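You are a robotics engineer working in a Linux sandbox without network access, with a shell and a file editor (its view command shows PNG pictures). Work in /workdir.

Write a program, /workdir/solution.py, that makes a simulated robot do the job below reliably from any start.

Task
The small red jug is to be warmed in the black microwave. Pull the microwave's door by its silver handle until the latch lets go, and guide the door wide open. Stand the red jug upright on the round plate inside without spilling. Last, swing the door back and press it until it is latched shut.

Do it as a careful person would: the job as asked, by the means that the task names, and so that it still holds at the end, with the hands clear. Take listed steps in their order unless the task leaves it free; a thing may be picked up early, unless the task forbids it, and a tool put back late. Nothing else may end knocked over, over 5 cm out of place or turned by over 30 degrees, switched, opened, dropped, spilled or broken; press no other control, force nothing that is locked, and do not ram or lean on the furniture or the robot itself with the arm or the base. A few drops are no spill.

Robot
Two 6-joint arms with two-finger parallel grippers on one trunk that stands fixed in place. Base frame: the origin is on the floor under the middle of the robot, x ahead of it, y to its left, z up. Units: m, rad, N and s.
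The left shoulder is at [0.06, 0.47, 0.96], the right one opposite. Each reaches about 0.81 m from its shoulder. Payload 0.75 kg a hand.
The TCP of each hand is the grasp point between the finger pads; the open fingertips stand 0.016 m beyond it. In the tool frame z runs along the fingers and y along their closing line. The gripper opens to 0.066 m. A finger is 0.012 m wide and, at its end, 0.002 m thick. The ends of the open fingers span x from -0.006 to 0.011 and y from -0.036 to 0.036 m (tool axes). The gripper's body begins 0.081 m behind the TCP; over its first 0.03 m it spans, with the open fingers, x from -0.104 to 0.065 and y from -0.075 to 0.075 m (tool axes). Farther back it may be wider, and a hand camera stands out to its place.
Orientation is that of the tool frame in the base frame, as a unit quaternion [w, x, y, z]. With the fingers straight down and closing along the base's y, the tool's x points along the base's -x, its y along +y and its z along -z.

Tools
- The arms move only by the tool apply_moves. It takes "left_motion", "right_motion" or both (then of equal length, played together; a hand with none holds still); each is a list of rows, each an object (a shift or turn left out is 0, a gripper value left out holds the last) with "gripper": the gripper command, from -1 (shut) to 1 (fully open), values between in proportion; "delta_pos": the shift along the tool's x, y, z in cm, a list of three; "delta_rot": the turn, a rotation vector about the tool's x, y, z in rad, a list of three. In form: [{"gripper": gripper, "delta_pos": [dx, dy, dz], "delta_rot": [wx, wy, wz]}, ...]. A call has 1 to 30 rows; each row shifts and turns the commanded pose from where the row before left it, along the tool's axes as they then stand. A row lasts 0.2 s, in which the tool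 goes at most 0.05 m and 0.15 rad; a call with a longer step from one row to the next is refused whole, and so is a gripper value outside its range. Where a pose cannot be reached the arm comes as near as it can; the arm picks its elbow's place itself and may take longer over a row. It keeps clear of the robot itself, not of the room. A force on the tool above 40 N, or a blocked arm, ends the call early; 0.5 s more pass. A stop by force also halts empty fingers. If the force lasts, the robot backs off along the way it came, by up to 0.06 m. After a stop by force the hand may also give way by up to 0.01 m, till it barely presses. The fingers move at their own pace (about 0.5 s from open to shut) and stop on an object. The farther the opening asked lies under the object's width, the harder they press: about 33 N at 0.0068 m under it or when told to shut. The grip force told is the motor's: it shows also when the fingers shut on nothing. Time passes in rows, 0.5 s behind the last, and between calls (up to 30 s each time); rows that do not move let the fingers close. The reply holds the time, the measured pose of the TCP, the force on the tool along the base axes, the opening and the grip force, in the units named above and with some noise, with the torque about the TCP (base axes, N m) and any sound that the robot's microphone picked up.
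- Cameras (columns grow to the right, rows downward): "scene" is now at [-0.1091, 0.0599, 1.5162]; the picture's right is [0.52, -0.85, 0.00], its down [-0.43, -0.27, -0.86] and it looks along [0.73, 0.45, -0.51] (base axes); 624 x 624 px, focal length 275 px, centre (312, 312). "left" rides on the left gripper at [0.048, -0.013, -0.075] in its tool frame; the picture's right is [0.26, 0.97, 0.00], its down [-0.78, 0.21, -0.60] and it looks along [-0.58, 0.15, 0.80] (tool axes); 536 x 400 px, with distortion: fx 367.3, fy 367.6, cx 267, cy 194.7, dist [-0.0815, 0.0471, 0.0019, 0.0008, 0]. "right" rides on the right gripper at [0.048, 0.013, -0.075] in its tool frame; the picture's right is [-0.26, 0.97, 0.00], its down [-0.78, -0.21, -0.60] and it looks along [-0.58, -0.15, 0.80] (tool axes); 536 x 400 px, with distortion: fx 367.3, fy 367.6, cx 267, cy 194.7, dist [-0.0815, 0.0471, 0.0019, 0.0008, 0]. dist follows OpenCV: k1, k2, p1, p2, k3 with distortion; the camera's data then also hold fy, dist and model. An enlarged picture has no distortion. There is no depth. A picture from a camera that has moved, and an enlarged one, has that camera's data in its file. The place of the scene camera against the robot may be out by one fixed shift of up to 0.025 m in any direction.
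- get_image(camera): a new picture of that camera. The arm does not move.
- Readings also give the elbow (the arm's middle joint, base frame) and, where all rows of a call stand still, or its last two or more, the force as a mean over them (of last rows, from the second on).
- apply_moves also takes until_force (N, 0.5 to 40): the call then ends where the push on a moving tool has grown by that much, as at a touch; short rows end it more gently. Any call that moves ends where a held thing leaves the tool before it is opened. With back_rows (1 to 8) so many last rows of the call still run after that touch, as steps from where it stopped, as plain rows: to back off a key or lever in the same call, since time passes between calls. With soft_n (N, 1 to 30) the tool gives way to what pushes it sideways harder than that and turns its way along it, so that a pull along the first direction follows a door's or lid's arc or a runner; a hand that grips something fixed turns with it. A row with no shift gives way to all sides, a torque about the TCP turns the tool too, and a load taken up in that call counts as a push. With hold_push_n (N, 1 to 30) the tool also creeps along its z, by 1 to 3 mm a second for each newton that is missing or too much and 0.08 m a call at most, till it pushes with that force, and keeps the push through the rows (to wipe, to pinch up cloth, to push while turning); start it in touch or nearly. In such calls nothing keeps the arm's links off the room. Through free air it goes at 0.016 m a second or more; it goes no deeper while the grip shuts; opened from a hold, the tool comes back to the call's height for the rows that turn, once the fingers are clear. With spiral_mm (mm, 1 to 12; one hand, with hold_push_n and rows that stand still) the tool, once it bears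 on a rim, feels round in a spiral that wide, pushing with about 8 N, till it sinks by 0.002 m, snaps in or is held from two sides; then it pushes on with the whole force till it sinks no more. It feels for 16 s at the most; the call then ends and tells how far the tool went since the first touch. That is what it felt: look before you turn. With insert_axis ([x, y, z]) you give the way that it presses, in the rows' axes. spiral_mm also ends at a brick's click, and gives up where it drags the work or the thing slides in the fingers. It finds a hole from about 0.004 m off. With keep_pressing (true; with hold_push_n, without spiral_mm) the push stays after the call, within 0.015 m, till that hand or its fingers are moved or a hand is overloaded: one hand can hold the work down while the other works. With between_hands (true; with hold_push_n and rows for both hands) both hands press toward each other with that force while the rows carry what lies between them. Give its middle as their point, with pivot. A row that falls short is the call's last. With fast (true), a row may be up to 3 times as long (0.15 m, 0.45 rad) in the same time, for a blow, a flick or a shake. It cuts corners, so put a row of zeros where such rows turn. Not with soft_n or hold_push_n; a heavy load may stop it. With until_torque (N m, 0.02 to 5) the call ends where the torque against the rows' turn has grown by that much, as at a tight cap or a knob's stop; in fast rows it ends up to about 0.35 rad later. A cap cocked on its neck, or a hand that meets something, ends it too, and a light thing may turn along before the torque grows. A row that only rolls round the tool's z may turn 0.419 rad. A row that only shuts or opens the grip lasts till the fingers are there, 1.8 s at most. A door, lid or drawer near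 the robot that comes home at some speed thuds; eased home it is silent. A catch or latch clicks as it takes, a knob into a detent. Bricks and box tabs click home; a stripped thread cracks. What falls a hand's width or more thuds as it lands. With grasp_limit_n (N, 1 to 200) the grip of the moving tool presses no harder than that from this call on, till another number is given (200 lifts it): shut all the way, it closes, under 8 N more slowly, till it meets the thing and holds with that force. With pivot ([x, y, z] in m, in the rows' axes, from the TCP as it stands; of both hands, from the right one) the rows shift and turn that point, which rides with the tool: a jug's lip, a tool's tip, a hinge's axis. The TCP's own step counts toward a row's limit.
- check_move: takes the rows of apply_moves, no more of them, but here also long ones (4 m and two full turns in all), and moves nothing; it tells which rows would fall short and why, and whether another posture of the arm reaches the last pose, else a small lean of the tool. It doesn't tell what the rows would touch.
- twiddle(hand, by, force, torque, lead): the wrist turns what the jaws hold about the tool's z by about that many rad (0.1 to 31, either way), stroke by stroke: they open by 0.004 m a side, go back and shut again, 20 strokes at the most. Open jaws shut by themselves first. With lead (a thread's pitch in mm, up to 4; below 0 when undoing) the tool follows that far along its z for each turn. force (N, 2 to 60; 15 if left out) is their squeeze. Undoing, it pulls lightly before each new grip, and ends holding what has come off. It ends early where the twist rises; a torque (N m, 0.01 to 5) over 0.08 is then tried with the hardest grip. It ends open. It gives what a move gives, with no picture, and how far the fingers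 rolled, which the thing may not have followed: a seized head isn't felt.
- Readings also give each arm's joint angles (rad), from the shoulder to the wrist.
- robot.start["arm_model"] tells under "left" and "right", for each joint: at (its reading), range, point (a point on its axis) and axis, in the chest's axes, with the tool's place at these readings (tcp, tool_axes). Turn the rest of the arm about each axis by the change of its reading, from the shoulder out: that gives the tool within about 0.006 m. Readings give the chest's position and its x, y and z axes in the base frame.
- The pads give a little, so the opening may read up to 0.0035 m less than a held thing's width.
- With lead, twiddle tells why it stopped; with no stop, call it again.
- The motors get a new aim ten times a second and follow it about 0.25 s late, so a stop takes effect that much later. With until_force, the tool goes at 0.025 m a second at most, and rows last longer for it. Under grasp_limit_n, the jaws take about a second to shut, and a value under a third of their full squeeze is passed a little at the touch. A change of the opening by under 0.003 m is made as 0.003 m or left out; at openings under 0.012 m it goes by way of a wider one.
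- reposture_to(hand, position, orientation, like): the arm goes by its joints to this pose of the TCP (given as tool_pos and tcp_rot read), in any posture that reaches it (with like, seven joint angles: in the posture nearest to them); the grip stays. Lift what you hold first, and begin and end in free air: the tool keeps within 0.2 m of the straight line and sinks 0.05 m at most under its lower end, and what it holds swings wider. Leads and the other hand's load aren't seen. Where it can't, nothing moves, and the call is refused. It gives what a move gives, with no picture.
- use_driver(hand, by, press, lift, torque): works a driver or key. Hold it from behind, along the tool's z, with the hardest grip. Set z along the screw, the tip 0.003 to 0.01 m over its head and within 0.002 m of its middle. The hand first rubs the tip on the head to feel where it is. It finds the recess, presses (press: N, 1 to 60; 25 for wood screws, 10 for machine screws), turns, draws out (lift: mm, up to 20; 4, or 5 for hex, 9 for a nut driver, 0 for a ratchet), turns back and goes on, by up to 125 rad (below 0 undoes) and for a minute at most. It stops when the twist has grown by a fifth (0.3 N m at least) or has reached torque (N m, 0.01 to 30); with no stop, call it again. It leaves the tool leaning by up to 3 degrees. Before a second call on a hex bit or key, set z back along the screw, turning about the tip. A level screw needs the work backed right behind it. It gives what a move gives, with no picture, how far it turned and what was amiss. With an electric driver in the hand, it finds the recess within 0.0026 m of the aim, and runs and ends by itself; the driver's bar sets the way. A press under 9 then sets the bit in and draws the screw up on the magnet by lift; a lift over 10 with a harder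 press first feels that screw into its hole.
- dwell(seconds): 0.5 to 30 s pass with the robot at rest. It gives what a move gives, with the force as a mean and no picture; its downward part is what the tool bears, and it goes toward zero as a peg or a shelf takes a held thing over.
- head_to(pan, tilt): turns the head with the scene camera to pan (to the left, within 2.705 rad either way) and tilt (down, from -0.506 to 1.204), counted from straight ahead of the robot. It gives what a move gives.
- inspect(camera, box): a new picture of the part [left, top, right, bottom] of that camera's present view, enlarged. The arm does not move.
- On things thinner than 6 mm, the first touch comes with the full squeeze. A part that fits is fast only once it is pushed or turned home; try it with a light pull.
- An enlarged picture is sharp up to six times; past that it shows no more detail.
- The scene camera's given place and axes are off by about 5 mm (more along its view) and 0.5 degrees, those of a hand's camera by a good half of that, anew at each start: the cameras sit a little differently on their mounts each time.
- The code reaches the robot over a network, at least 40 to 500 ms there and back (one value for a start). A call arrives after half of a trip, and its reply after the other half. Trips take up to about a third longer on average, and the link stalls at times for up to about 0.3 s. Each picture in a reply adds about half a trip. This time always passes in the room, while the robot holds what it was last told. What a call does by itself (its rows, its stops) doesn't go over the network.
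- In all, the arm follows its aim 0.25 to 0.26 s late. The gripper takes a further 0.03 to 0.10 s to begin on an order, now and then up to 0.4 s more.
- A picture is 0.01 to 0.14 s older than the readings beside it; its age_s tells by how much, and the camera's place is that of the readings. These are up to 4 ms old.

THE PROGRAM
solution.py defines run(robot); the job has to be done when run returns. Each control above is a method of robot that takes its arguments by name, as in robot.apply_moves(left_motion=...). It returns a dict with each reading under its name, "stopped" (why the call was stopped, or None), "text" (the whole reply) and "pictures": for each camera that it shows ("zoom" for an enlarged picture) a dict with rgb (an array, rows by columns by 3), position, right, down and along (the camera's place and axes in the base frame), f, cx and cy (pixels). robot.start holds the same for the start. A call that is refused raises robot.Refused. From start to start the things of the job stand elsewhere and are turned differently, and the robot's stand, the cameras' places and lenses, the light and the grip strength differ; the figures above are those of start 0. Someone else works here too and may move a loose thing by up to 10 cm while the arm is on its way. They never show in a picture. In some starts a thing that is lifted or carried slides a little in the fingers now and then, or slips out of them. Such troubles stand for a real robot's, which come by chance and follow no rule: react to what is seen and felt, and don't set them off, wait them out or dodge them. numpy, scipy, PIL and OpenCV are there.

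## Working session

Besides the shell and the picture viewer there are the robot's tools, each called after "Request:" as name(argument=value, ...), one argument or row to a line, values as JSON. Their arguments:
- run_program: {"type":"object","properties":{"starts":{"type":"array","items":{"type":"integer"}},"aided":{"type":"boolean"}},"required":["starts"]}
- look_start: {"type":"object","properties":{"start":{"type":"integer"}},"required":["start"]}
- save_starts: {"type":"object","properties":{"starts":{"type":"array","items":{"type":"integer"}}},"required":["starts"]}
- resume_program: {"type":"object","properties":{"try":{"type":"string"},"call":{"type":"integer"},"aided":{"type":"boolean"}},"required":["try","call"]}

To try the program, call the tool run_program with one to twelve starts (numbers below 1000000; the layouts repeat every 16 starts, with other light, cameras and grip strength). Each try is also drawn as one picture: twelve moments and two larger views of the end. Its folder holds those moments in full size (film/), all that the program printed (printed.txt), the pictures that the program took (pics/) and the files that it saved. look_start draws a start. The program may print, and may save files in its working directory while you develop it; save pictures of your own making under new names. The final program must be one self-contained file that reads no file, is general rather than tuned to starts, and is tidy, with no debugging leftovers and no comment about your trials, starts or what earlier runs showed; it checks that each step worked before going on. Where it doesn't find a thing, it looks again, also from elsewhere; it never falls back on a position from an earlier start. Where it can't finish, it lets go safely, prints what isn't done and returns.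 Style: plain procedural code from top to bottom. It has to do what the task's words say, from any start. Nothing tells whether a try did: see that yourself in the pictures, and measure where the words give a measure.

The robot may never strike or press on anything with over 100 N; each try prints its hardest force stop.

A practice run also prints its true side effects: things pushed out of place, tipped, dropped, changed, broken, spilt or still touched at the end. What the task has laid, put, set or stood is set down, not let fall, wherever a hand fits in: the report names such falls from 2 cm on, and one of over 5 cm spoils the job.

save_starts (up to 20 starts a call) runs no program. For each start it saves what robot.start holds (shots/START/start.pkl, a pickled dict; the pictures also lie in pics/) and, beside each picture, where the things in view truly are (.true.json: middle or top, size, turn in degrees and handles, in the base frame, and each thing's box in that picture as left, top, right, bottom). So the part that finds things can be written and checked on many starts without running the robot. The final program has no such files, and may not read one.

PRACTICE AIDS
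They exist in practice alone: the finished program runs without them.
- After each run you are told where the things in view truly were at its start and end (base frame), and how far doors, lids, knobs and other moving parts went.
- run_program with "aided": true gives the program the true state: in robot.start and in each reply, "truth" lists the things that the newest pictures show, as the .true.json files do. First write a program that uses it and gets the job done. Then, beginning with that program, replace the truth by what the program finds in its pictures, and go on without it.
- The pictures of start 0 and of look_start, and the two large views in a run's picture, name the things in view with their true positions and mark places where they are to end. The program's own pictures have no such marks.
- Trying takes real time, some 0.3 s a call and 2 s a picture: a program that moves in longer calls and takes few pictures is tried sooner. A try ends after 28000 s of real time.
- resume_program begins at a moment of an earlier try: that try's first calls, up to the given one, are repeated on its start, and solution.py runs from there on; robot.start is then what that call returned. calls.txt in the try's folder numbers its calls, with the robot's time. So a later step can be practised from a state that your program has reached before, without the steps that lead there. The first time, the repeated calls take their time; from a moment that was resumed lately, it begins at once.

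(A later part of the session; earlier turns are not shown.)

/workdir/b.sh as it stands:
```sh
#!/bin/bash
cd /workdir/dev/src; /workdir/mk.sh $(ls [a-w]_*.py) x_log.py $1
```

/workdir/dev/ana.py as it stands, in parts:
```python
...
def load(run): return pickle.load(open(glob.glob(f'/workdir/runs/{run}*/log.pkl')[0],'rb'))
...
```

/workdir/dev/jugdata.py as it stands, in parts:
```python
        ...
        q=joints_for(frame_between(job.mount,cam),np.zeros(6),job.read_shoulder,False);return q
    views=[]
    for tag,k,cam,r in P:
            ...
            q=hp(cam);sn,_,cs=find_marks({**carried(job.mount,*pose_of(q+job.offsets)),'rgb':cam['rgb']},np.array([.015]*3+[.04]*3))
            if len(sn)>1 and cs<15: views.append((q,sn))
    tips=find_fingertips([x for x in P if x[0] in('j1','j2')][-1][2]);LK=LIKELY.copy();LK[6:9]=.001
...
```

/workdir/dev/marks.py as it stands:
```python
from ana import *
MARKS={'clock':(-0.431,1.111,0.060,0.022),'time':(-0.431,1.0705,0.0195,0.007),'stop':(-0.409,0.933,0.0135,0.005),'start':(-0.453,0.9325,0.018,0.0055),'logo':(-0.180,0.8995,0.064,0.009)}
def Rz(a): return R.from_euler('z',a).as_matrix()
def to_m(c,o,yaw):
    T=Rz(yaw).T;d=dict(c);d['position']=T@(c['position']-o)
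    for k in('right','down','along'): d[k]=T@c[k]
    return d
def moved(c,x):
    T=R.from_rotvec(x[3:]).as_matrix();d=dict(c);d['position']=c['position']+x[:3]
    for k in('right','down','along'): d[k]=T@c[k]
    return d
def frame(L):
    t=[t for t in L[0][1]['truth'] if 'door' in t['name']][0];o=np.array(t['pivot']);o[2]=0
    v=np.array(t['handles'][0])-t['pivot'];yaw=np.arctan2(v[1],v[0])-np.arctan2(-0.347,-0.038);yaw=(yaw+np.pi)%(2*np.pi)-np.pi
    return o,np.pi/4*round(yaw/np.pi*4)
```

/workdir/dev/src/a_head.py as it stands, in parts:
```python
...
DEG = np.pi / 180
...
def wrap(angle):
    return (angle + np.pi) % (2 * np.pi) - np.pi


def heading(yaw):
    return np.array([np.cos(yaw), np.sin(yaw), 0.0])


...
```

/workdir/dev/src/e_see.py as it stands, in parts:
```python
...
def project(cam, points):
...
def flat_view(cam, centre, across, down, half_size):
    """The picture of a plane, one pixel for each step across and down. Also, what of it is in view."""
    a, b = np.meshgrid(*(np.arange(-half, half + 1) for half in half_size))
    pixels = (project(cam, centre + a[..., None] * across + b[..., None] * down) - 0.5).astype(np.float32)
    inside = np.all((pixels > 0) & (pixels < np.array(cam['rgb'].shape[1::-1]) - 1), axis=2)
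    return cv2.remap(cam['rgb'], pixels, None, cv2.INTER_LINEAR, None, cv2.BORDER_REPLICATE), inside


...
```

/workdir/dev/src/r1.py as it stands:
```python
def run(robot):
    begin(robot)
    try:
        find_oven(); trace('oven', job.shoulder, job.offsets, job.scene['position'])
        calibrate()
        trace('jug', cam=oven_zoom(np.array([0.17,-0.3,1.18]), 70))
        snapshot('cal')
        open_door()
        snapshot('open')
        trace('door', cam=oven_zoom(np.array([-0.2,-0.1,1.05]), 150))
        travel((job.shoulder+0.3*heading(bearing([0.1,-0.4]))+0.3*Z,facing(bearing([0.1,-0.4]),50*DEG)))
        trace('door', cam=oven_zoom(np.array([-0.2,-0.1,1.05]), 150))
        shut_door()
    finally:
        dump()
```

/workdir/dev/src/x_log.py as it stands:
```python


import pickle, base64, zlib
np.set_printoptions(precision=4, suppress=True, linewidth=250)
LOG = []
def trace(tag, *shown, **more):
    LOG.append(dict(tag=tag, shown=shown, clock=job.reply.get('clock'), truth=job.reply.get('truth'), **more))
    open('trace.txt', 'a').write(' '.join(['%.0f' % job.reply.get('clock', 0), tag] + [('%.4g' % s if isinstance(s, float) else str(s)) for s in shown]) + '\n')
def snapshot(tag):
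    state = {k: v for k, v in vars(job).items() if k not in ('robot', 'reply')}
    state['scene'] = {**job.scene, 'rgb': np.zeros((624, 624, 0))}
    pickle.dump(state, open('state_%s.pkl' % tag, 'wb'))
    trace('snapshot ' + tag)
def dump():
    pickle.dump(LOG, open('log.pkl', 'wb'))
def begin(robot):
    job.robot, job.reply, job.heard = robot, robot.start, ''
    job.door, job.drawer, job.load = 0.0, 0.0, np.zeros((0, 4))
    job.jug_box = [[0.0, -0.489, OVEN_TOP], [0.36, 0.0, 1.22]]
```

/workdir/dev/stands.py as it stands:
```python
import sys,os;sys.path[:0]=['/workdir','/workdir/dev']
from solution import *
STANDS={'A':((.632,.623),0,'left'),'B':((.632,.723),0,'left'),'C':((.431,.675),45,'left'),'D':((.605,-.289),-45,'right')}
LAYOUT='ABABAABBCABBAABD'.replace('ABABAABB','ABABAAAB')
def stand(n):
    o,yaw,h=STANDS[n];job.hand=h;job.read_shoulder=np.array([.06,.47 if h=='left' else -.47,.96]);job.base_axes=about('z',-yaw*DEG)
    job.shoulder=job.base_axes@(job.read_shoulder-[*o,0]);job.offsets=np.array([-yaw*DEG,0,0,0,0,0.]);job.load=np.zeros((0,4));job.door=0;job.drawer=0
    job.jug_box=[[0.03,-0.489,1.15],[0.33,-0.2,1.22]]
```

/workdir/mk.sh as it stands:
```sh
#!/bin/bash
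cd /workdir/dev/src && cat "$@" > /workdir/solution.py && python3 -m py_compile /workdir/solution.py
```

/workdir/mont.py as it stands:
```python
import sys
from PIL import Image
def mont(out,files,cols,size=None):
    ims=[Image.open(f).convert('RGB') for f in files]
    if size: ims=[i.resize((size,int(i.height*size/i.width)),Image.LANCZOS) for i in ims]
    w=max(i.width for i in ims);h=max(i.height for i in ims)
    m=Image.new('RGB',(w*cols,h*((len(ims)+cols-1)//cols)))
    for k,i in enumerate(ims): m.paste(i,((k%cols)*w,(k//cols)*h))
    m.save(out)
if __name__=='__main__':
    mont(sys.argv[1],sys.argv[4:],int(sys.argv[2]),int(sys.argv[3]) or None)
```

View /workdir/pics/a.png

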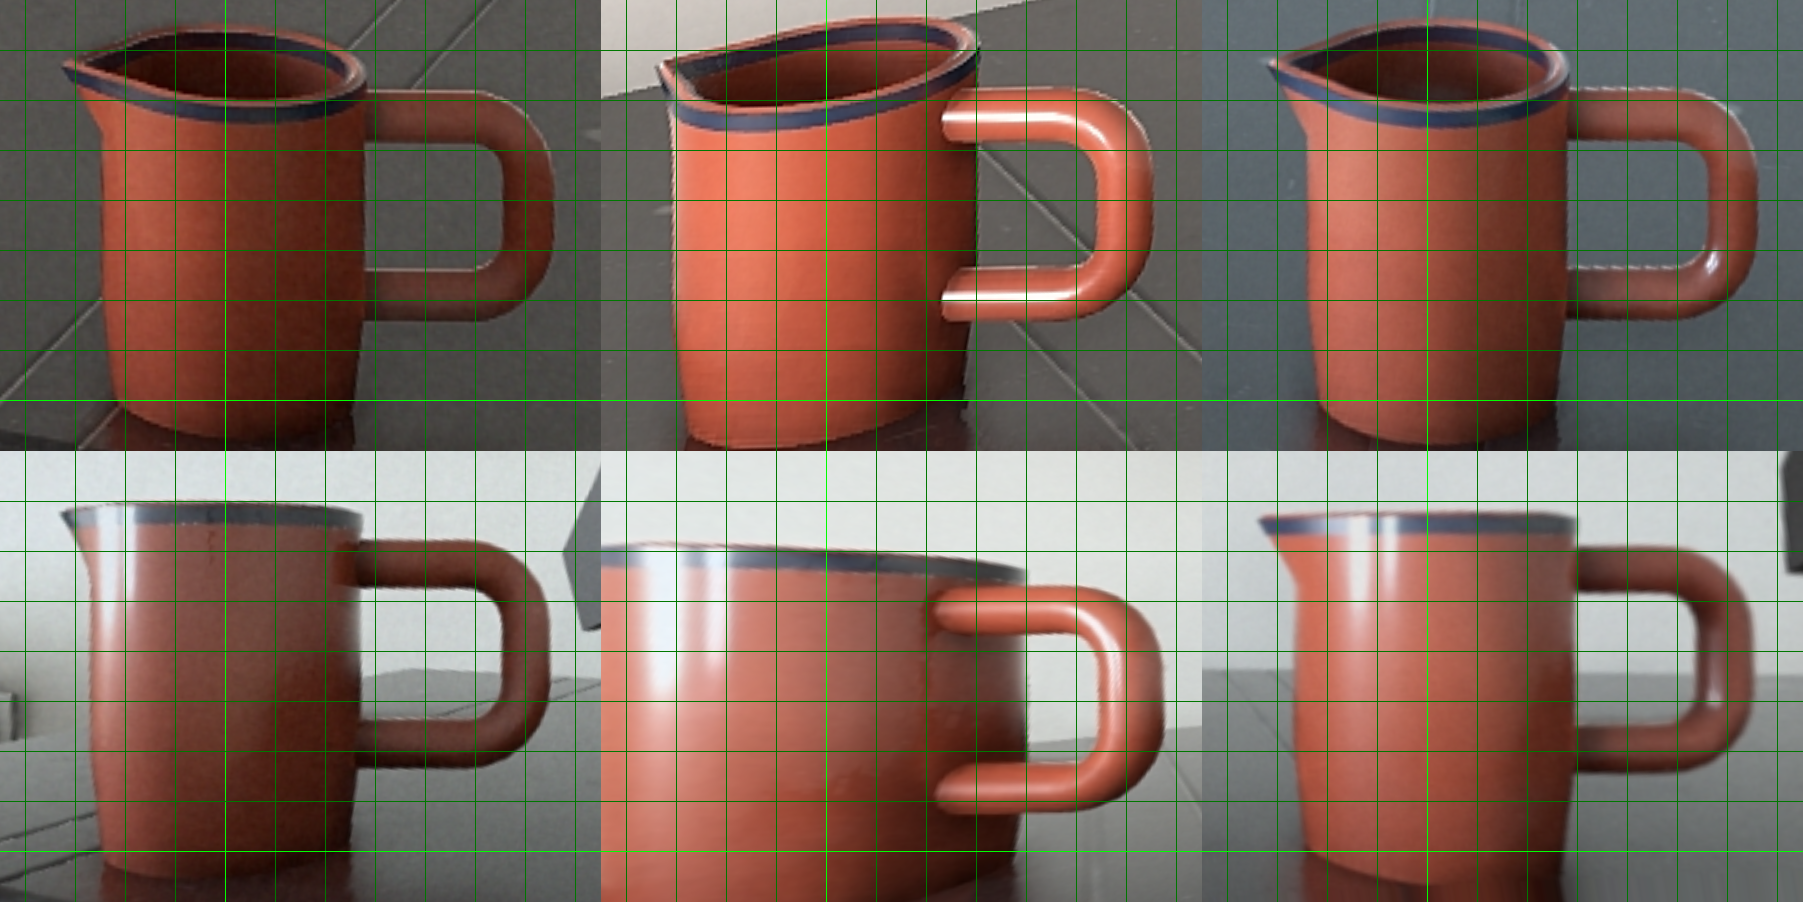

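```bash
cd /workdir/dev/src; cat > h_findjug.py <<'E'


# ---------------------------------------------------------------- seeing the jug

JUG_RADIUS, JUG_HEIGHT = 0.0255, 0.065
# The middle line of its handle: how far out from the jug's axis, and how high.
JUG_HANDLE = np.array([[0.025, 0.056], [0.049, 0.056], [0.057, 0.052], [0.06, 0.044], [0.06, 0.032],
                       [0.057, 0.024], [0.049, 0.0205], [0.025, 0.0205]])


def jug_edges():
    """Points of the red body's outline with outward normals, along a view, across it and up."""
    edges = [[0, side * np.interp(z, [0, 0.025], [0.023, JUG_RADIUS]), z, 0, side, 0]
             for side in (-1, 1) for z in np.linspace(0.004, 0.05, 12)]
    for angle in np.linspace(-1, 1, 7):
        edges.append([*(-0.023 * heading(angle)), 0, 0, -1])
        edges.append([*(-JUG_RADIUS * heading(angle) + 0.062 * Z), 0, 0, 1])
    return np.hsplit(np.array(edges), 2)


def redness(picture):
    red, green, _ = cv2.split(picture.astype(np.float32))
    return np.clip((red - green) / (red + green + 40) / 0.25, 0, 1)


def view_axes(cam, feet):
    ray = (feet - cam['position']) * [1, 1, 0]
    far = np.linalg.norm(ray, axis=-1, keepdims=True)
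    across = np.cross(Z, ray / far) / np.sqrt(1 - np.minimum(JUG_RADIUS / far, 0.8) ** 2)
    return np.stack([ray / far, across, np.broadcast_to(Z, ray.shape)], -2)


def fit_jug(cam, guess, reach):
    """The middle of the jug's foot, within reach of the guess and at its height; None if it isn't there."""
    points, normals = jug_edges()
    layers = np.dstack([redness(cam['rgb']), cam['rgb'].astype(np.float32) / 255])
    scale = cam['f'] / np.linalg.norm(guess - cam['position'])
    for step in (0.005, 0.002, 0.0006):
        shifts = np.mgrid[-reach:reach:step, -reach:reach:step, 0:1].reshape(3, -1).T
        feet = guess + shifts
        smooth = cv2.GaussianBlur(layers, (0, 0), max(0.6 * step * scale, 0.8))
        inner, outer = (cv2.remap(smooth, (project(cam, feet[:, None] + spots @ view_axes(cam, feet)) - 0.5)
                                  .astype(np.float32), None, cv2.INTER_LINEAR)
                        for spots in (points - step * normals, points + step * normals))
        score = (inner - outer)[..., 0].mean(1)
        if step == 0.005 and score.max() < 0.3:
            return None
        if step < 0.005:
            score = 0.3 * score + np.sqrt(np.linalg.norm((inner - outer)[..., 1:], axis=2)).mean(1)
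        guess, reach = feet[score.argmax()], 4 * step
    return guess


def handle_scores(cam, foot, yaws):
    """For each yaw, how much red beside the body the handle would explain."""
    along, across, _ = view_axes(cam, foot)
    middle, far = foot + 0.035 * Z, (foot - cam['position']) @ along
    picture, inside = flat_view(cam, middle, 0.0005 * across, -0.0005 * Z, (160, 110))

    def drawn(points):
        rays = points - cam['position']
        flat = cam['position'] + rays * far / (rays @ along)[:, None] - middle
        return np.rint(np.c_[flat @ across, -flat[:, 2]] / 0.0005 + [160, 110]).astype(np.int32)

    gain = (redness(picture) - 0.45) * inside
    body = [foot + (JUG_RADIUS + 0.0015) * heading(a) + z * Z for a in np.arange(24) * 15 * DEG for z in (0, 0.067)]
    cv2.fillConvexPoly(gain, cv2.convexHull(drawn(np.array(body))), 0)
    scores = []
    for yaw in yaws:
        line = drawn(foot + JUG_HANDLE @ [heading(yaw), Z])
        thickness = int(19 * far / (far + 0.05 * heading(yaw) @ along))
        scores.append(gain[cv2.polylines(np.zeros(gain.shape, np.uint8), [line], False, 1, thickness) > 0].sum())
    return np.array(scores) / 1000
E
cd /workdir; ./b.sh r1.py; cd dev; cat > t15.py <<'E'
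from stands import *
import pickle,time
np.set_printoptions(precision=1,suppress=True)
yaws=np.arange(-180,180,3)*DEG
for s,c,jy,V in pickle.load(open('jugs.pkl','rb')):
    out=[];tot=0;t=time.time()
    for tag,cam in V.items():
        if tag=='jug2': continue
        f=fit_jug(cam,np.array([.17,-.3,1.15]),.22) if tag=='jug' else fit_jug(cam,c+[.01,-.012,0],.05)
        if f is None: out.append(tag+' none');continue
        A=view_axes(cam,c);h=handle_scores(cam,f,yaws);tot=tot+h
        out.append('%s D%.2f %s yaw %.0f (%.2f)'%(tag,np.linalg.norm(c-cam['position']),(A@(f-c))[:2]*1000,np.degrees(wrap(yaws[h.argmax()]-jy)),h.max()))
    print(s,' | '.join(out),'|| %.0f'%np.degrees(wrap(yaws[tot.argmax()]-jy)),'%.1fs'%(time.time()-t))
E
python3 t15.py
```

```text
16 jug D0.97 [0.  0.3] yaw -2 (0.35) | j0 D0.34 [1.6 1.4] yaw -2 (0.78) | j1 D0.24 [-4.7  1.3] yaw -2 (0.49) || -2 0.1s
17 jug D1.08 [3.9 1.5] yaw 0 (0.72) | j0 D0.34 [-0.4  0.2] yaw -159 (0.00) | j1 D0.24 [-3.  -0.4] yaw -159 (0.00) || 0 0.1s
18 jug D0.99 [ 4.  -0.9] yaw 0 (1.19) | j0 D0.36 [0.5 0.4] yaw 171 (0.00) | j1 D0.26 [-4.9  0.9] yaw 168 (0.00) || 0 0.1s
21 jug D1.02 [ 2.6 -0.6] yaw 1 (0.97) | j0 D0.37 [-0.8  0.6] yaw 175 (0.00) | j1 D0.27 [-25.6   2.7] yaw 175 (0.00) || 1 0.1s
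22 jug D0.99 [3.  0.8] yaw 1 (0.04) | j0 D0.31 [-0.6  0.7] yaw 1 (1.39) | j1 D0.21 [-2.1 -0.6] yaw -2 (1.13) | j2 D0.16 [-2.3 -0.6] yaw -5 (0.88) || -2 0.2s
24 jug D1.00 [3.9 1.6] yaw 2 (1.30) | j0 D0.28 [-3.2  0.4] yaw -10 (1.26) | j1 D0.21 [-4.7  1. ] yaw -16 (1.11) | j2 D0.16 [25.7  6. ] yaw 14 (0.84) || -4 0.2s
27 jug D1.02 [ 4.  -0.5] yaw 1 (1.32) | j0 D0.32 [-15.5   1.4] yaw 4 (0.99) | j1 D0.21 [-2.7  1.5] yaw 4 (0.18) | j2 D0.16 [36.7  7. ] yaw -11 (0.63) || 1 0.2s
31 jug D0.86 [3.6 2. ] yaw 1 (1.26) | j0 D0.29 [ 1.5 -0.7] yaw -2 (0.94) | j1 D0.22 [-4.4 -0.1] yaw -5 (0.61) | j2 D0.16 [-2.7  0.6] yaw -5 (0.35) || -2 0.2s
```

```bash
cd /workdir/dev/src; python3 - <<'E'
s=open('h_findjug.py').read()
s=s.replace("JUG_RADIUS, JUG_HEIGHT = 0.0255, 0.065","JUG_RADIUS, JUG_HEIGHT = 0.026, 0.065").replace("0.023, JUG","0.0235, JUG").replace("-0.023 *","-0.0235 *")
s=s.replace('''    for step in (0.005, 0.002, 0.0006):
        shifts = np.mgrid[-reach:reach:step, -reach:reach:step, 0:1].reshape(3, -1).T
        feet = guess + shifts
''','''    for step in (0.005, 0.002, 0.0006):
        shifts = np.mgrid[-3 * reach:3 * reach:2 * step, -reach:reach:step, 0:1].reshape(3, -1).T
        feet = guess + shifts @ view_axes(cam, guess)
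''').replace("guess, reach = feet[score.argmax()], 4 * step","guess, reach = feet[score.argmax()], 3 * step")
s=s.replace('''        feet = guess + shifts @ view_axes(cam, guess)
''','''        feet = guess + shifts[np.hypot(*shifts.T[:2]) < max(reach, 0.05)] @ view_axes(cam, guess)
''')
open('h_findjug.py','w').write(s)
s=open('f_oven.py').read()
s=s.replace("1.1103","1.1091").replace("1.0696","1.0684").replace("0.9314","0.9302").replace("0.8984","0.8972")
open('f_oven.py','w').write(s)
E
cd /workdir; ./b.sh r1.py; cd dev; sed -i 's/            if len(sn)>1 and cs<15: views.append((q,sn))/            if len(sn)>1 and cs<15: views.append((q,sn));TAGS.append((tag,list(sn),round(cs,1)))/; s/^    views=\[\]/    views=[];TAGS=[]/; s/^    V={tag/    if f.cost>50: print(TAGS,f.fun.round(0))\n    V={tag/' jugdata.py; python3 jugdata.py;  python3 t15.py
```

```text
16 4 0.7 6 13.6 [ 0.1646 -0.4535  1.15  ] 38.0
17 4 1.9 7 10.6 [ 0.2061 -0.3489  1.15  ] -21.0
18 4 0.6 6 12.5 [ 0.1798 -0.456   1.15  ] 144.0
21 4 1.2 6 8.2 [ 0.2146 -0.4462  1.15  ] 143.0
22 4 1.2 6 10.6 [ 0.1614 -0.366   1.15  ] -148.0
24 4 0.8 4 5.4 [ 0.0732 -0.349   1.15  ] 64.0
[('v1', ['clock', 'time', 'keys', 'logo'], np.float64(0.8)), ('v2', ['clock', 'time', 'keys'], np.float64(1.0)), ('v3', ['clock', 'time', 'keys'], np.float64(1.3)), ('v4', ['clock', 'time', 'keys'], np.float64(0.8)), ('v6', ['clock', 'time', 'keys', 'logo'], np.float64(1.0)), ('v7', ['clock', 'time', 'keys'], np.float64(1.2)), ('v8', ['clock', 'time'], np.float64(0.4))] [  1.   0.   1.  -1.   0.  -0.   0.   1.  -2.   4.  -1.   3.  -2.  -2.  12.  17.  12.  15.  17.  11.   1.  -0.   1.  -1.   1.  -2.  -3.  -4.  -2.  -5.  -1. -12.  -0. -11.  -0.   1.  -1.  -0.   1.
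  -6.  -2.   3.  -2.   3.   7.   2.  -9.  -1.   0.   3.  -5.  -1.  -0.   0.  -0.   0.  -9.   1.   1.  -3.  -0.   3.  -0.]
27 4 0.8 7 171.9 [ 0.1678 -0.4272  1.15  ] 134.0
31 4 1.6 2 2.8 [ 0.1063 -0.379   1.15  ] 86.0
16 jug D0.97 [-2.5  0.6] yaw -2 (0.29) | j0 D0.34 [-0.4  1.2] yaw -2 (0.72) | j1 D0.24 [0.4 1.5] yaw -2 (0.59) || -2 0.1s
17 jug D1.08 [0.7 1.3] yaw 0 (0.66) | j0 D0.34 [-3.   0.5] yaw -159 (0.00) | j1 D0.24 [-0.7 -0.4] yaw -159 (0.00) || 0 0.1s
18 jug D0.99 [0.4 0.1] yaw 0 (1.10) | j0 D0.36 [-1.1  0.2] yaw 168 (0.00) | j1 D0.26 [0.1 0.7] yaw 168 (0.00) || 0 0.1s
21 jug D1.02 [-0.1 -0.3] yaw 1 (1.00) | j0 D0.37 [-5.1  1.3] yaw 172 (0.00) | j1 D0.27 [-20.    2.7] yaw 172 (0.00) || 1 0.1s
22 jug D0.99 [0.2 0.3] yaw -32 (0.00) | j0 D0.31 [-1.9  0.1] yaw -2 (1.37) | j1 D0.21 [ 0.6 -0.5] yaw -2 (1.33) | j2 D0.16 [33.5  4.6] yaw -17 (0.31) || -2 0.2s
24 jug D1.00 [1.7 1.2] yaw 2 (1.28) | j0 D0.28 [2.5 0.1] yaw 5 (1.44) | j1 D0.21 [0.5 0.6] yaw -4 (1.23) | j2 D0.16 [30.4  6.1] yaw 14 (0.61) || 5 0.2s
27 jug D1.02 [0.5 0.5] yaw 1 (1.37) | j0 D0.32 [-2.7  1.5] yaw 4 (0.46) | j1 D0.21 [63.4 11.3] yaw -80 (0.16) | j2 D0.16 [49.3  9. ] yaw -14 (0.65) || 1 0.2s
31 jug D0.86 [1.7 2.1] yaw 4 (1.17) | j0 D0.28 [-0.4 -0.7] yaw -2 (0.82) | j1 D0.22 [-1.6 -0.3] yaw -2 (0.56) | j2 D0.16 [0.1 0.3] yaw -2 (0.32) || -2 0.2s
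```

```bash
cd /workdir
cat dev/lib3.py; cat dev/e7.py; cut -c1-200 runs/012_start17/printed.txt | head -40; ls runs/012_start17/pics; python3 mont.py pics/m.png 3 620 runs/011_start17/pics/0{19_zoom,38_scene,37_zoom}.png
```

```text
def bar_pose(p,pitch,bar,side=1):
    p,M=inplane(p,pitch)
    y=np.cross(M[:,2],bar);y/=np.linalg.norm(y)
    if side*(y@M[:,0])>0: y=-y
    return p,np.stack([np.cross(y,M[:,2]),y,M[:,2]],1)
def things(r=None,skip=('microwave','book')):
    r=r or LOG[-1][1]
    return [(t['name'],t.get('centre'),t.get('size'),t.get('yaw')) for t in r.get('truth',[]) if not any(s in t['name'] for s in skip)]
def pull_drawer(h,far,side=1):
    h=np.array(h,float);Y=[0,1,0]
    P=bar_pose(h,40,Y,side)
    go(jway(P[0]-0.06*P[1][:,2]+[-0.03,0,0.15],bar_pose(h,50,Y,side)[1]),grip=0.3,tag='over')
    go([(P[0]-0.05*P[1][:,2],P[1])],tag='pre');settle(P[0]-0.05*P[1][:,2],P[1])
    go([P],step=0.015,tag='at');grip(-1)
    way=[bar_pose(h-[s,0,0],40+45*s/0.25,Y,side) for s in np.linspace(0,far,12)[1:]]
    go(way,step=0.02,tag='pull');grip(0.1)
    p,M=way[-1]
    go([(p-0.04*M[:,2],M),bar_pose(p+[0,0,0.2],85,Y,side)],tag='off')
def tip(F,pitch,yaw=None):
    F=np.array(F,float)
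    M=inplane(F,pitch)[1] if yaw is None else tool(D(yaw),D(pitch))
    return F-0.016*M[:,2],M
def press(n=5,rows=5,g=None):
    r=G['robot'].apply_moves(**{G['hand']+'_motion':[{} if g is None else {'gripper':g}]*rows},hold_push_n=n);G['last']=r;keep('press',r);report('press');return r
def spoon_state(tag):
    pic(G['hand'],tag);p,M=meas();F=p+0.016*M[:,2]
    s=[t for t in LOG[-1][1]['truth'] if t['name']=='spoon']
    if not s: print(tag,'no spoon');return
    c=min((np.array(t['centre']) for t in s),key=lambda c:np.linalg.norm(c-F));v=M.T@(c-F)
    print(tag,'spoon',c,'in tool',np.round(v*1000),'dist %.1f beta %.1f'%(1000*np.linalg.norm(v),np.degrees(np.arctan2(-v[0],v[2]))),'w',G['last'][G['hand']+'_width'])
def run(robot):
    init(robot,'left');G['scene']=robot.get_image(camera='scene')['pictures']['scene']
    y=0.473;T=tool(0,D(90))
    go([([0.45,y,0.86],T)],grip=-0.1);settle([0.45,y,0.86],T)
    go([([0.45,y,0.74],T)]);settle([0.45,y,0.74],T);pic('left');zoom([0.47,y,0.72],55)
    for z in (0.72,0.712,0.706,0.70): go([([G['p'][0],G['p'][1],z],T)],step=0.005,tag='down')
    pic('left')
    grip(-1);pic('left');print(things()[1:4])
    go([(G['p']+[0,0,0.05],T)],step=0.01,tag='lift');pic('left');print(things()[1:4])
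    go([(G['p']+[0,0,0.18],T)],tag='lift');pic('left');zoom([0.5,y,0.9],55);print(things()[1:4])
    save()
go t 72.4 p [0.4462 0.4745 0.8491] err [ -3.8   1.5 -10.9] ypr [176.7  88.  176.5] e [0.1 1.9 0.2] F [15.6, 0.5, -3.9] w 0.0298 q [-0.01, 0.321, 0.0, 1.881, -0.002, 0.974, -0.005] [] ['stops so far: 1
settle 2 left [ 0.3 -0.9 -0.2] [-0.  -0.1  0.2] lead [ 4.6 -0.3 12.9]
go t 76.8 p [0.4485 0.4734 0.7409] err [-1.5  0.4  0.9] ypr [-161.5   89.6 -161.6] e [-0.1  0.3  0.1] F [-3.7, -0.4, 6.4] w 0.0298 q [-0.01, 0.565, 0.0, 1.937, 0.003, 0.644, -0.01] [] ['stops so far: 
settle 0 left [-1.5  0.4  0.9] [-0.1  0.3  0.1] lead [ 1.5 -0.4 -0.9]
down t 80.2 p [0.446  0.4734 0.7192] err [-4.   0.4 -0.8] ypr [-170.4   89.3 -170.7] e [-0.1  0.7  0.3] F [-10.9, -0.1, 7.2] w 0.0298 q [-0.01, 0.621, 0.0, 1.937, 0.003, 0.595, -0.009] [] ['stops so f
down t 81.6 p [0.4459 0.4735 0.711 ] err [-4.1  0.5 -1. ] ypr [-168.5   89.4 -168.9] e [-0.1  0.6  0.3] F [-9.7, -0.7, 8.7] w 0.0298 q [-0.01, 0.644, 0.0, 1.934, 0.003, 0.574, -0.009] [] ['stops so fa
down t 83.0 p [0.4464 0.4736 0.7107] err [-3.6  0.6  4.7] ypr [-165.8   89.5 -166.1] e [-0.1  0.5  0.2] F [-14.5, 2.0, 21.8] w 0.0296 q [-0.01, 0.644, 0.0, 1.932, 0.003, 0.574, -0.01] [] ['stops so fa
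STOP stopped in row 2 (left hand): the force on the tool passed its limit at 40 N (the readings are from after the stop); the commanded pose is now the measured one
down t 84.7 p [0.4469 0.4737 0.7108] err [0. 0. 0.] ypr [-166.1   89.5 -165.8] e [0. 0. 0.] F [-5.1, 0.3, 3.1] w 0.0298 q [-0.01, 0.646, 0.0, 1.932, 0.003, 0.574, -0.017] [] ['stops so far: 2, the har
grip t 86.8 p [0.447  0.4737 0.7109] err [0.1 0.  0.1] ypr [-166.1   89.5 -165.8] e [0. 0. 0.] F [-5.7, 0.2, 2.1] w 0.0105 q [-0.01, 0.646, 0.0, 1.93, 0.002, 0.576, -0.017] [] ['stops so far: 2, the h
[('first sideboard drawer', [0.52, 0.49, 0.721], None, None), ('spoon', [0.5, 0.473, 0.699], [0.194, 0.039, 0.007], 1.0), ('spoon', [0.501, 0.426, 0.698], [0.194, 0.039, 0.007], 0.0)]
lift t 89.7 p [0.4465 0.4743 0.7513] err [-0.4  0.6 -9.5] ypr [153.5  89.5 153.3] e [0.2 0.5 0.2] F [12.7, 1.0, -10.9] w 0.0105 q [-0.01, 0.534, 0.0, 1.946, -0.005, 0.672, -0.002] [] ['stops so far: 2
[('spoon', [0.499, 0.474, 0.74], [0.194, 0.039, 0.007], 1.0), ('first sideboard drawer', [0.52, 0.49, 0.721], None, None), ('spoon', [0.501, 0.426, 0.698], [0.194, 0.039, 0.007], 0.0)]
lift t 92.8 p [0.4433 0.4737 0.9273] err [ -3.6   0.  -13.5] ypr [-179.9   88.5  179.9] e [-0.   1.5  0.2] F [0.8, -0.6, -9.7] w 0.0105 q [-0.01, 0.182, 0.0, 1.792, 0.0, 1.194, -0.007] [] ['stops so f
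[('spoon', [0.487, 0.476, 0.88], [0.194, 0.039, 0.007], 2.0), ('first sideboard drawer', [0.52, 0.49, 0.721], None, None), ('spoon', [0.501, 0.426, 0.698], [0.194, 0.039, 0.007], 0.0)]
037_zoom.json
037_zoom.png
038_scene.json
038_scene.png
044_left.json
044_left.png
045_zoom.json
045_zoom.png
051_left.json
051_left.png
053_left.json
053_left.png
056_left.json
056_left.png
058_left.json
058_left.png
059_zoom.json
059_zoom.pngTraceback (most recent call last):
  File "/workdir/mont.py", line 11, in <module>
    mont(sys.argv[1],sys.argv[4:],int(sys.argv[2]),int(sys.argv[3]) or None)
    ~~~~^^^^^^^^^^^^^^^^^^^^^^^^^^^^^^^^^^^^^^^^^^^^^^^^^^^^^^^^^^^^^^^^^^^^
  File "/workdir/mont.py", line 4, in mont
    ims=[Image.open(f).convert('RGB') for f in files]
         ~~~~~~~~~~^^^
    fp = builtins.open(filename, "rb")
FileNotFoundError: [Errno 2] No such file or directory: 'runs/011_start17/pics/038_scene.png'
```

View /workdir/pics/m.png

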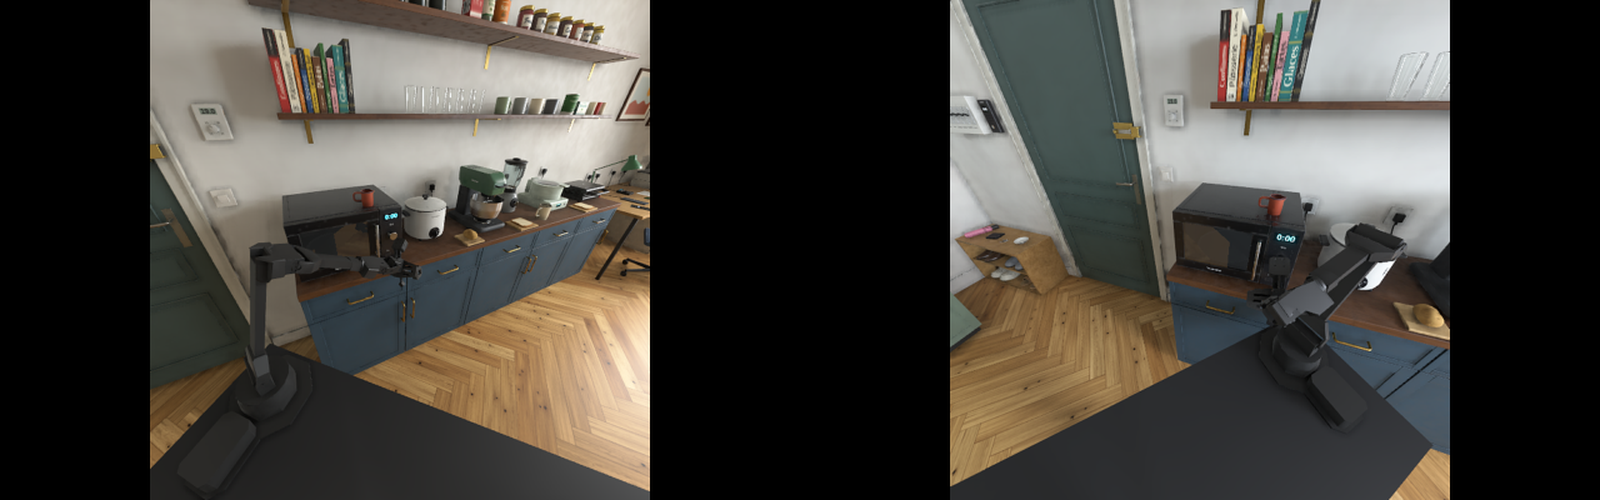

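```bash
cd /workdir/dev/src; ls -la; wc -l *.py; cat b.sh; cat a_head.py b_arm.py
```

```text
total 72
drwxr-xr-x 2 agent agent 4096 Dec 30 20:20 .
drwxr-xr-x 3 agent agent 4096 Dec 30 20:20 ..
-rw-r--r-- 1 agent agent 1105 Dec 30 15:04 a_head.py
-rw-r--r-- 1 agent agent 4409 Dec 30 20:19 b_arm.py
-rw-r--r-- 1 agent agent 3738 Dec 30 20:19 c_room.py
-rw-r--r-- 1 agent agent 4507 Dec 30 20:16 d_move.py
-rw-r--r-- 1 agent agent 1485 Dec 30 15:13 e9.py
-rw-r--r-- 1 agent agent 4837 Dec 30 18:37 e_see.py
-rw-r--r-- 1 agent agent 8852 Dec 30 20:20 f_oven.py
-rw-r--r-- 1 agent agent 3578 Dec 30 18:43 g_door.py
-rw-r--r-- 1 agent agent 3660 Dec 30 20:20 h_findjug.py
-rw-r--r-- 1 agent agent  577 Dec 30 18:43 r1.py
-rw-r--r-- 1 agent agent  920 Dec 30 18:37 x_log.py
   42 a_head.py
   97 b_arm.py
   65 c_room.py
  115 d_move.py
   24 e9.py
   99 e_see.py
  170 f_oven.py
   97 g_door.py
   73 h_findjug.py
   15 r1.py
   19 x_log.py
  816 total
"""Open the microwave, stand the red jug on its plate and latch the door again.

Places are given in the oven's frame: the origin is on the floor under the door's hinge, x points
into the oven, y to its left and z up. A pose is a pair of the TCP's place and the tool's axes.
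"""
from types import SimpleNamespace

import cv2
import numpy as np
from scipy.optimize import least_squares, minimize
from scipy.spatial.transform import Rotation

DEG = np.pi / 180
X, Y, Z = np.eye(3)
job = SimpleNamespace()


def require(holds, trouble):
    if not holds:
        raise RuntimeError(trouble)


def about(axis, angle):
    c, s = np.cos(angle), np.sin(angle)
    if axis == 'x':
        return np.array([[1, 0, 0], [0, c, -s], [0, s, c]])
    if axis == 'y':
        return np.array([[c, 0, s], [0, 1, 0], [-s, 0, c]])
    return np.array([[c, -s, 0], [s, c, 0], [0, 0, 1]])


def wrap(angle):
    return (angle + np.pi) % (2 * np.pi) - np.pi


def heading(yaw):
    return np.array([np.cos(yaw), np.sin(yaw), 0.0])


def turn_between(axes, other):
    return Rotation.from_matrix(axes.T @ other).as_rotvec()


# ---------------------------------------------------------------- the arm's geometry

UPPER_ARM, FOREARM, HAND, ELBOW_SET = 0.3059, 0.3, 0.2, 0.1974
FINGERTIP = 0.016
LONGEST = 0.6045
JOINT_LOW = np.array([-2.95, -1.75, 0.3, -2.95, -1.75, -2.95])
JOINT_HIGH = np.array([2.95, 1.17, 3.0, 2.95, 2.12, 2.95])
LEVEL = np.array([[0.0, 0, 1], [0, 1, 0], [-1, 0, 0]])


def facing(yaw, pitch, roll=0.0):
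    """Tool axes for fingers that point along yaw and downward by pitch."""
    return about('z', yaw) @ about('y', pitch) @ LEVEL @ about('z', roll)


def bearing(point):
    return np.arctan2(point[1] - job.shoulder[1], point[0] - job.shoulder[0])


def distance(point):
    return np.hypot(point[0] - job.shoulder[0], point[1] - job.shoulder[1])


def links(q, shoulder):
    """The elbow, the wrist, and the axes of the waist, the rolled forearm and the tool."""
    waist = about('z', q[0])
    elbow = shoulder + UPPER_ARM * waist @ about('y', q[1] + ELBOW_SET - np.pi / 2)[:, 0]
    forearm = waist @ about('y', q[1] + q[2] - np.pi / 2) @ about('x', q[3])
    tool = forearm @ about('y', q[4]) @ about('x', q[5]) @ LEVEL
    return elbow, elbow + FOREARM * forearm[:, 0], waist, forearm, tool


def pose_of(q, shoulder=None):
    _, wrist, _, _, tool = links(q, job.shoulder if shoulder is None else shoulder)
    return wrist + HAND * tool[:, 2], tool


def joints_for(pose, near, shoulder, damped):
    """Joint angles for a pose. Damped, the forearm is kept from spinning at a straight wrist."""
    place, axes = pose
    along = axes[:, 2]
    for _ in range(3 if damped else 1):
        wrist = place - HAND * along - shoulder
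        span = np.clip(np.linalg.norm(wrist), 0.03, UPPER_ARM + FOREARM - 1e-4)
        rise = np.arctan2(wrist[2], np.hypot(wrist[0], wrist[1]))
        upper = rise + np.arccos((UPPER_ARM ** 2 + span ** 2 - FOREARM ** 2) / (2 * UPPER_ARM * span))
        fore = rise - np.arccos((FOREARM ** 2 + span ** 2 - UPPER_ARM ** 2) / (2 * FOREARM * span))
        waist = near[0] + wrap(np.arctan2(wrist[1], wrist[0]) - near[0])
        frame = about('z', waist) @ about('y', -fore)
        z = frame.T @ axes[:, 2]
        share = min(1.0, (z[1] ** 2 + z[2] ** 2) / 0.03) if damped else 1.0
        roll = near[3] + share * wrap(2 * (np.arctan2(z[1], -z[2]) - near[3])) / 2
        if np.hypot(z[1], z[2]) < 1e-4:
            roll = near[3]
        pitch = np.arctan2(z[1] * np.sin(roll) - z[2] * np.cos(roll), z[0])
        frame = frame @ about('x', roll) @ about('y', pitch)
        along = frame[:, 0]
        if share == 1.0:
            break
    twist = np.arctan2(frame[:, 2] @ axes[:, 1], frame[:, 1] @ axes[:, 1])
    lift = np.pi / 2 - ELBOW_SET - upper
    return np.array([waist, lift, np.pi / 2 - lift - fore, roll, pitch, near[5] + wrap(twist - near[5])])


def solve(pose, near=None):
    """Joint angles that reach the pose, going on from near if it is given; None if there are none."""
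    if np.linalg.norm(pose[0] - HAND * pose[1][:, 2] - job.shoulder) > LONGEST:
        return None
    q = joints_for(pose, job.offsets if near is None else near, job.shoulder, near is not None)
    return q if np.all((JOINT_LOW < q - job.offsets) & (q - job.offsets < JOINT_HIGH)) else None


def joint_path(start, poses):
    """Joint angles along straight lines through the poses; None where the arm can't follow."""
    path, (place, axes) = [start], pose_of(start)
    for end, end_axes in poses:
        turn = turn_between(axes, end_axes)
        count = int(max(np.linalg.norm(end - place) / 0.01, np.linalg.norm(turn) / 0.04)) + 1
        for share in np.arange(1, count + 1) / count:
            pose = place + share * (end - place), axes @ Rotation.from_rotvec(share * turn).as_matrix()
            path.append(solve(pose, path[-1]))
            if path[-1] is None or np.abs(path[-1] - path[-2]).max() > 0.5:
                return None
        place, axes = end, end_axes
    return path


def joint_ramp(*stops):
    """Joint angles from stop to stop. The forearm rolls only while the wrist is bent."""
    path = [stops[0]]
    for start, end in zip(stops, stops[1:]):
        ramp = np.linspace(start, end, int(np.abs(end - start).max() / 0.025) + 2)[1:]
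        bent = np.cumsum(np.clip(np.abs(ramp[:, 4]) - 0.25, 0.001, 0.3))
        ramp[:, 3::2] = start[3::2] + np.outer(bent / bent[-1], (end - start)[3::2])
        path.extend(ramp)
    return pathcat: b.sh: No such file or directory
```

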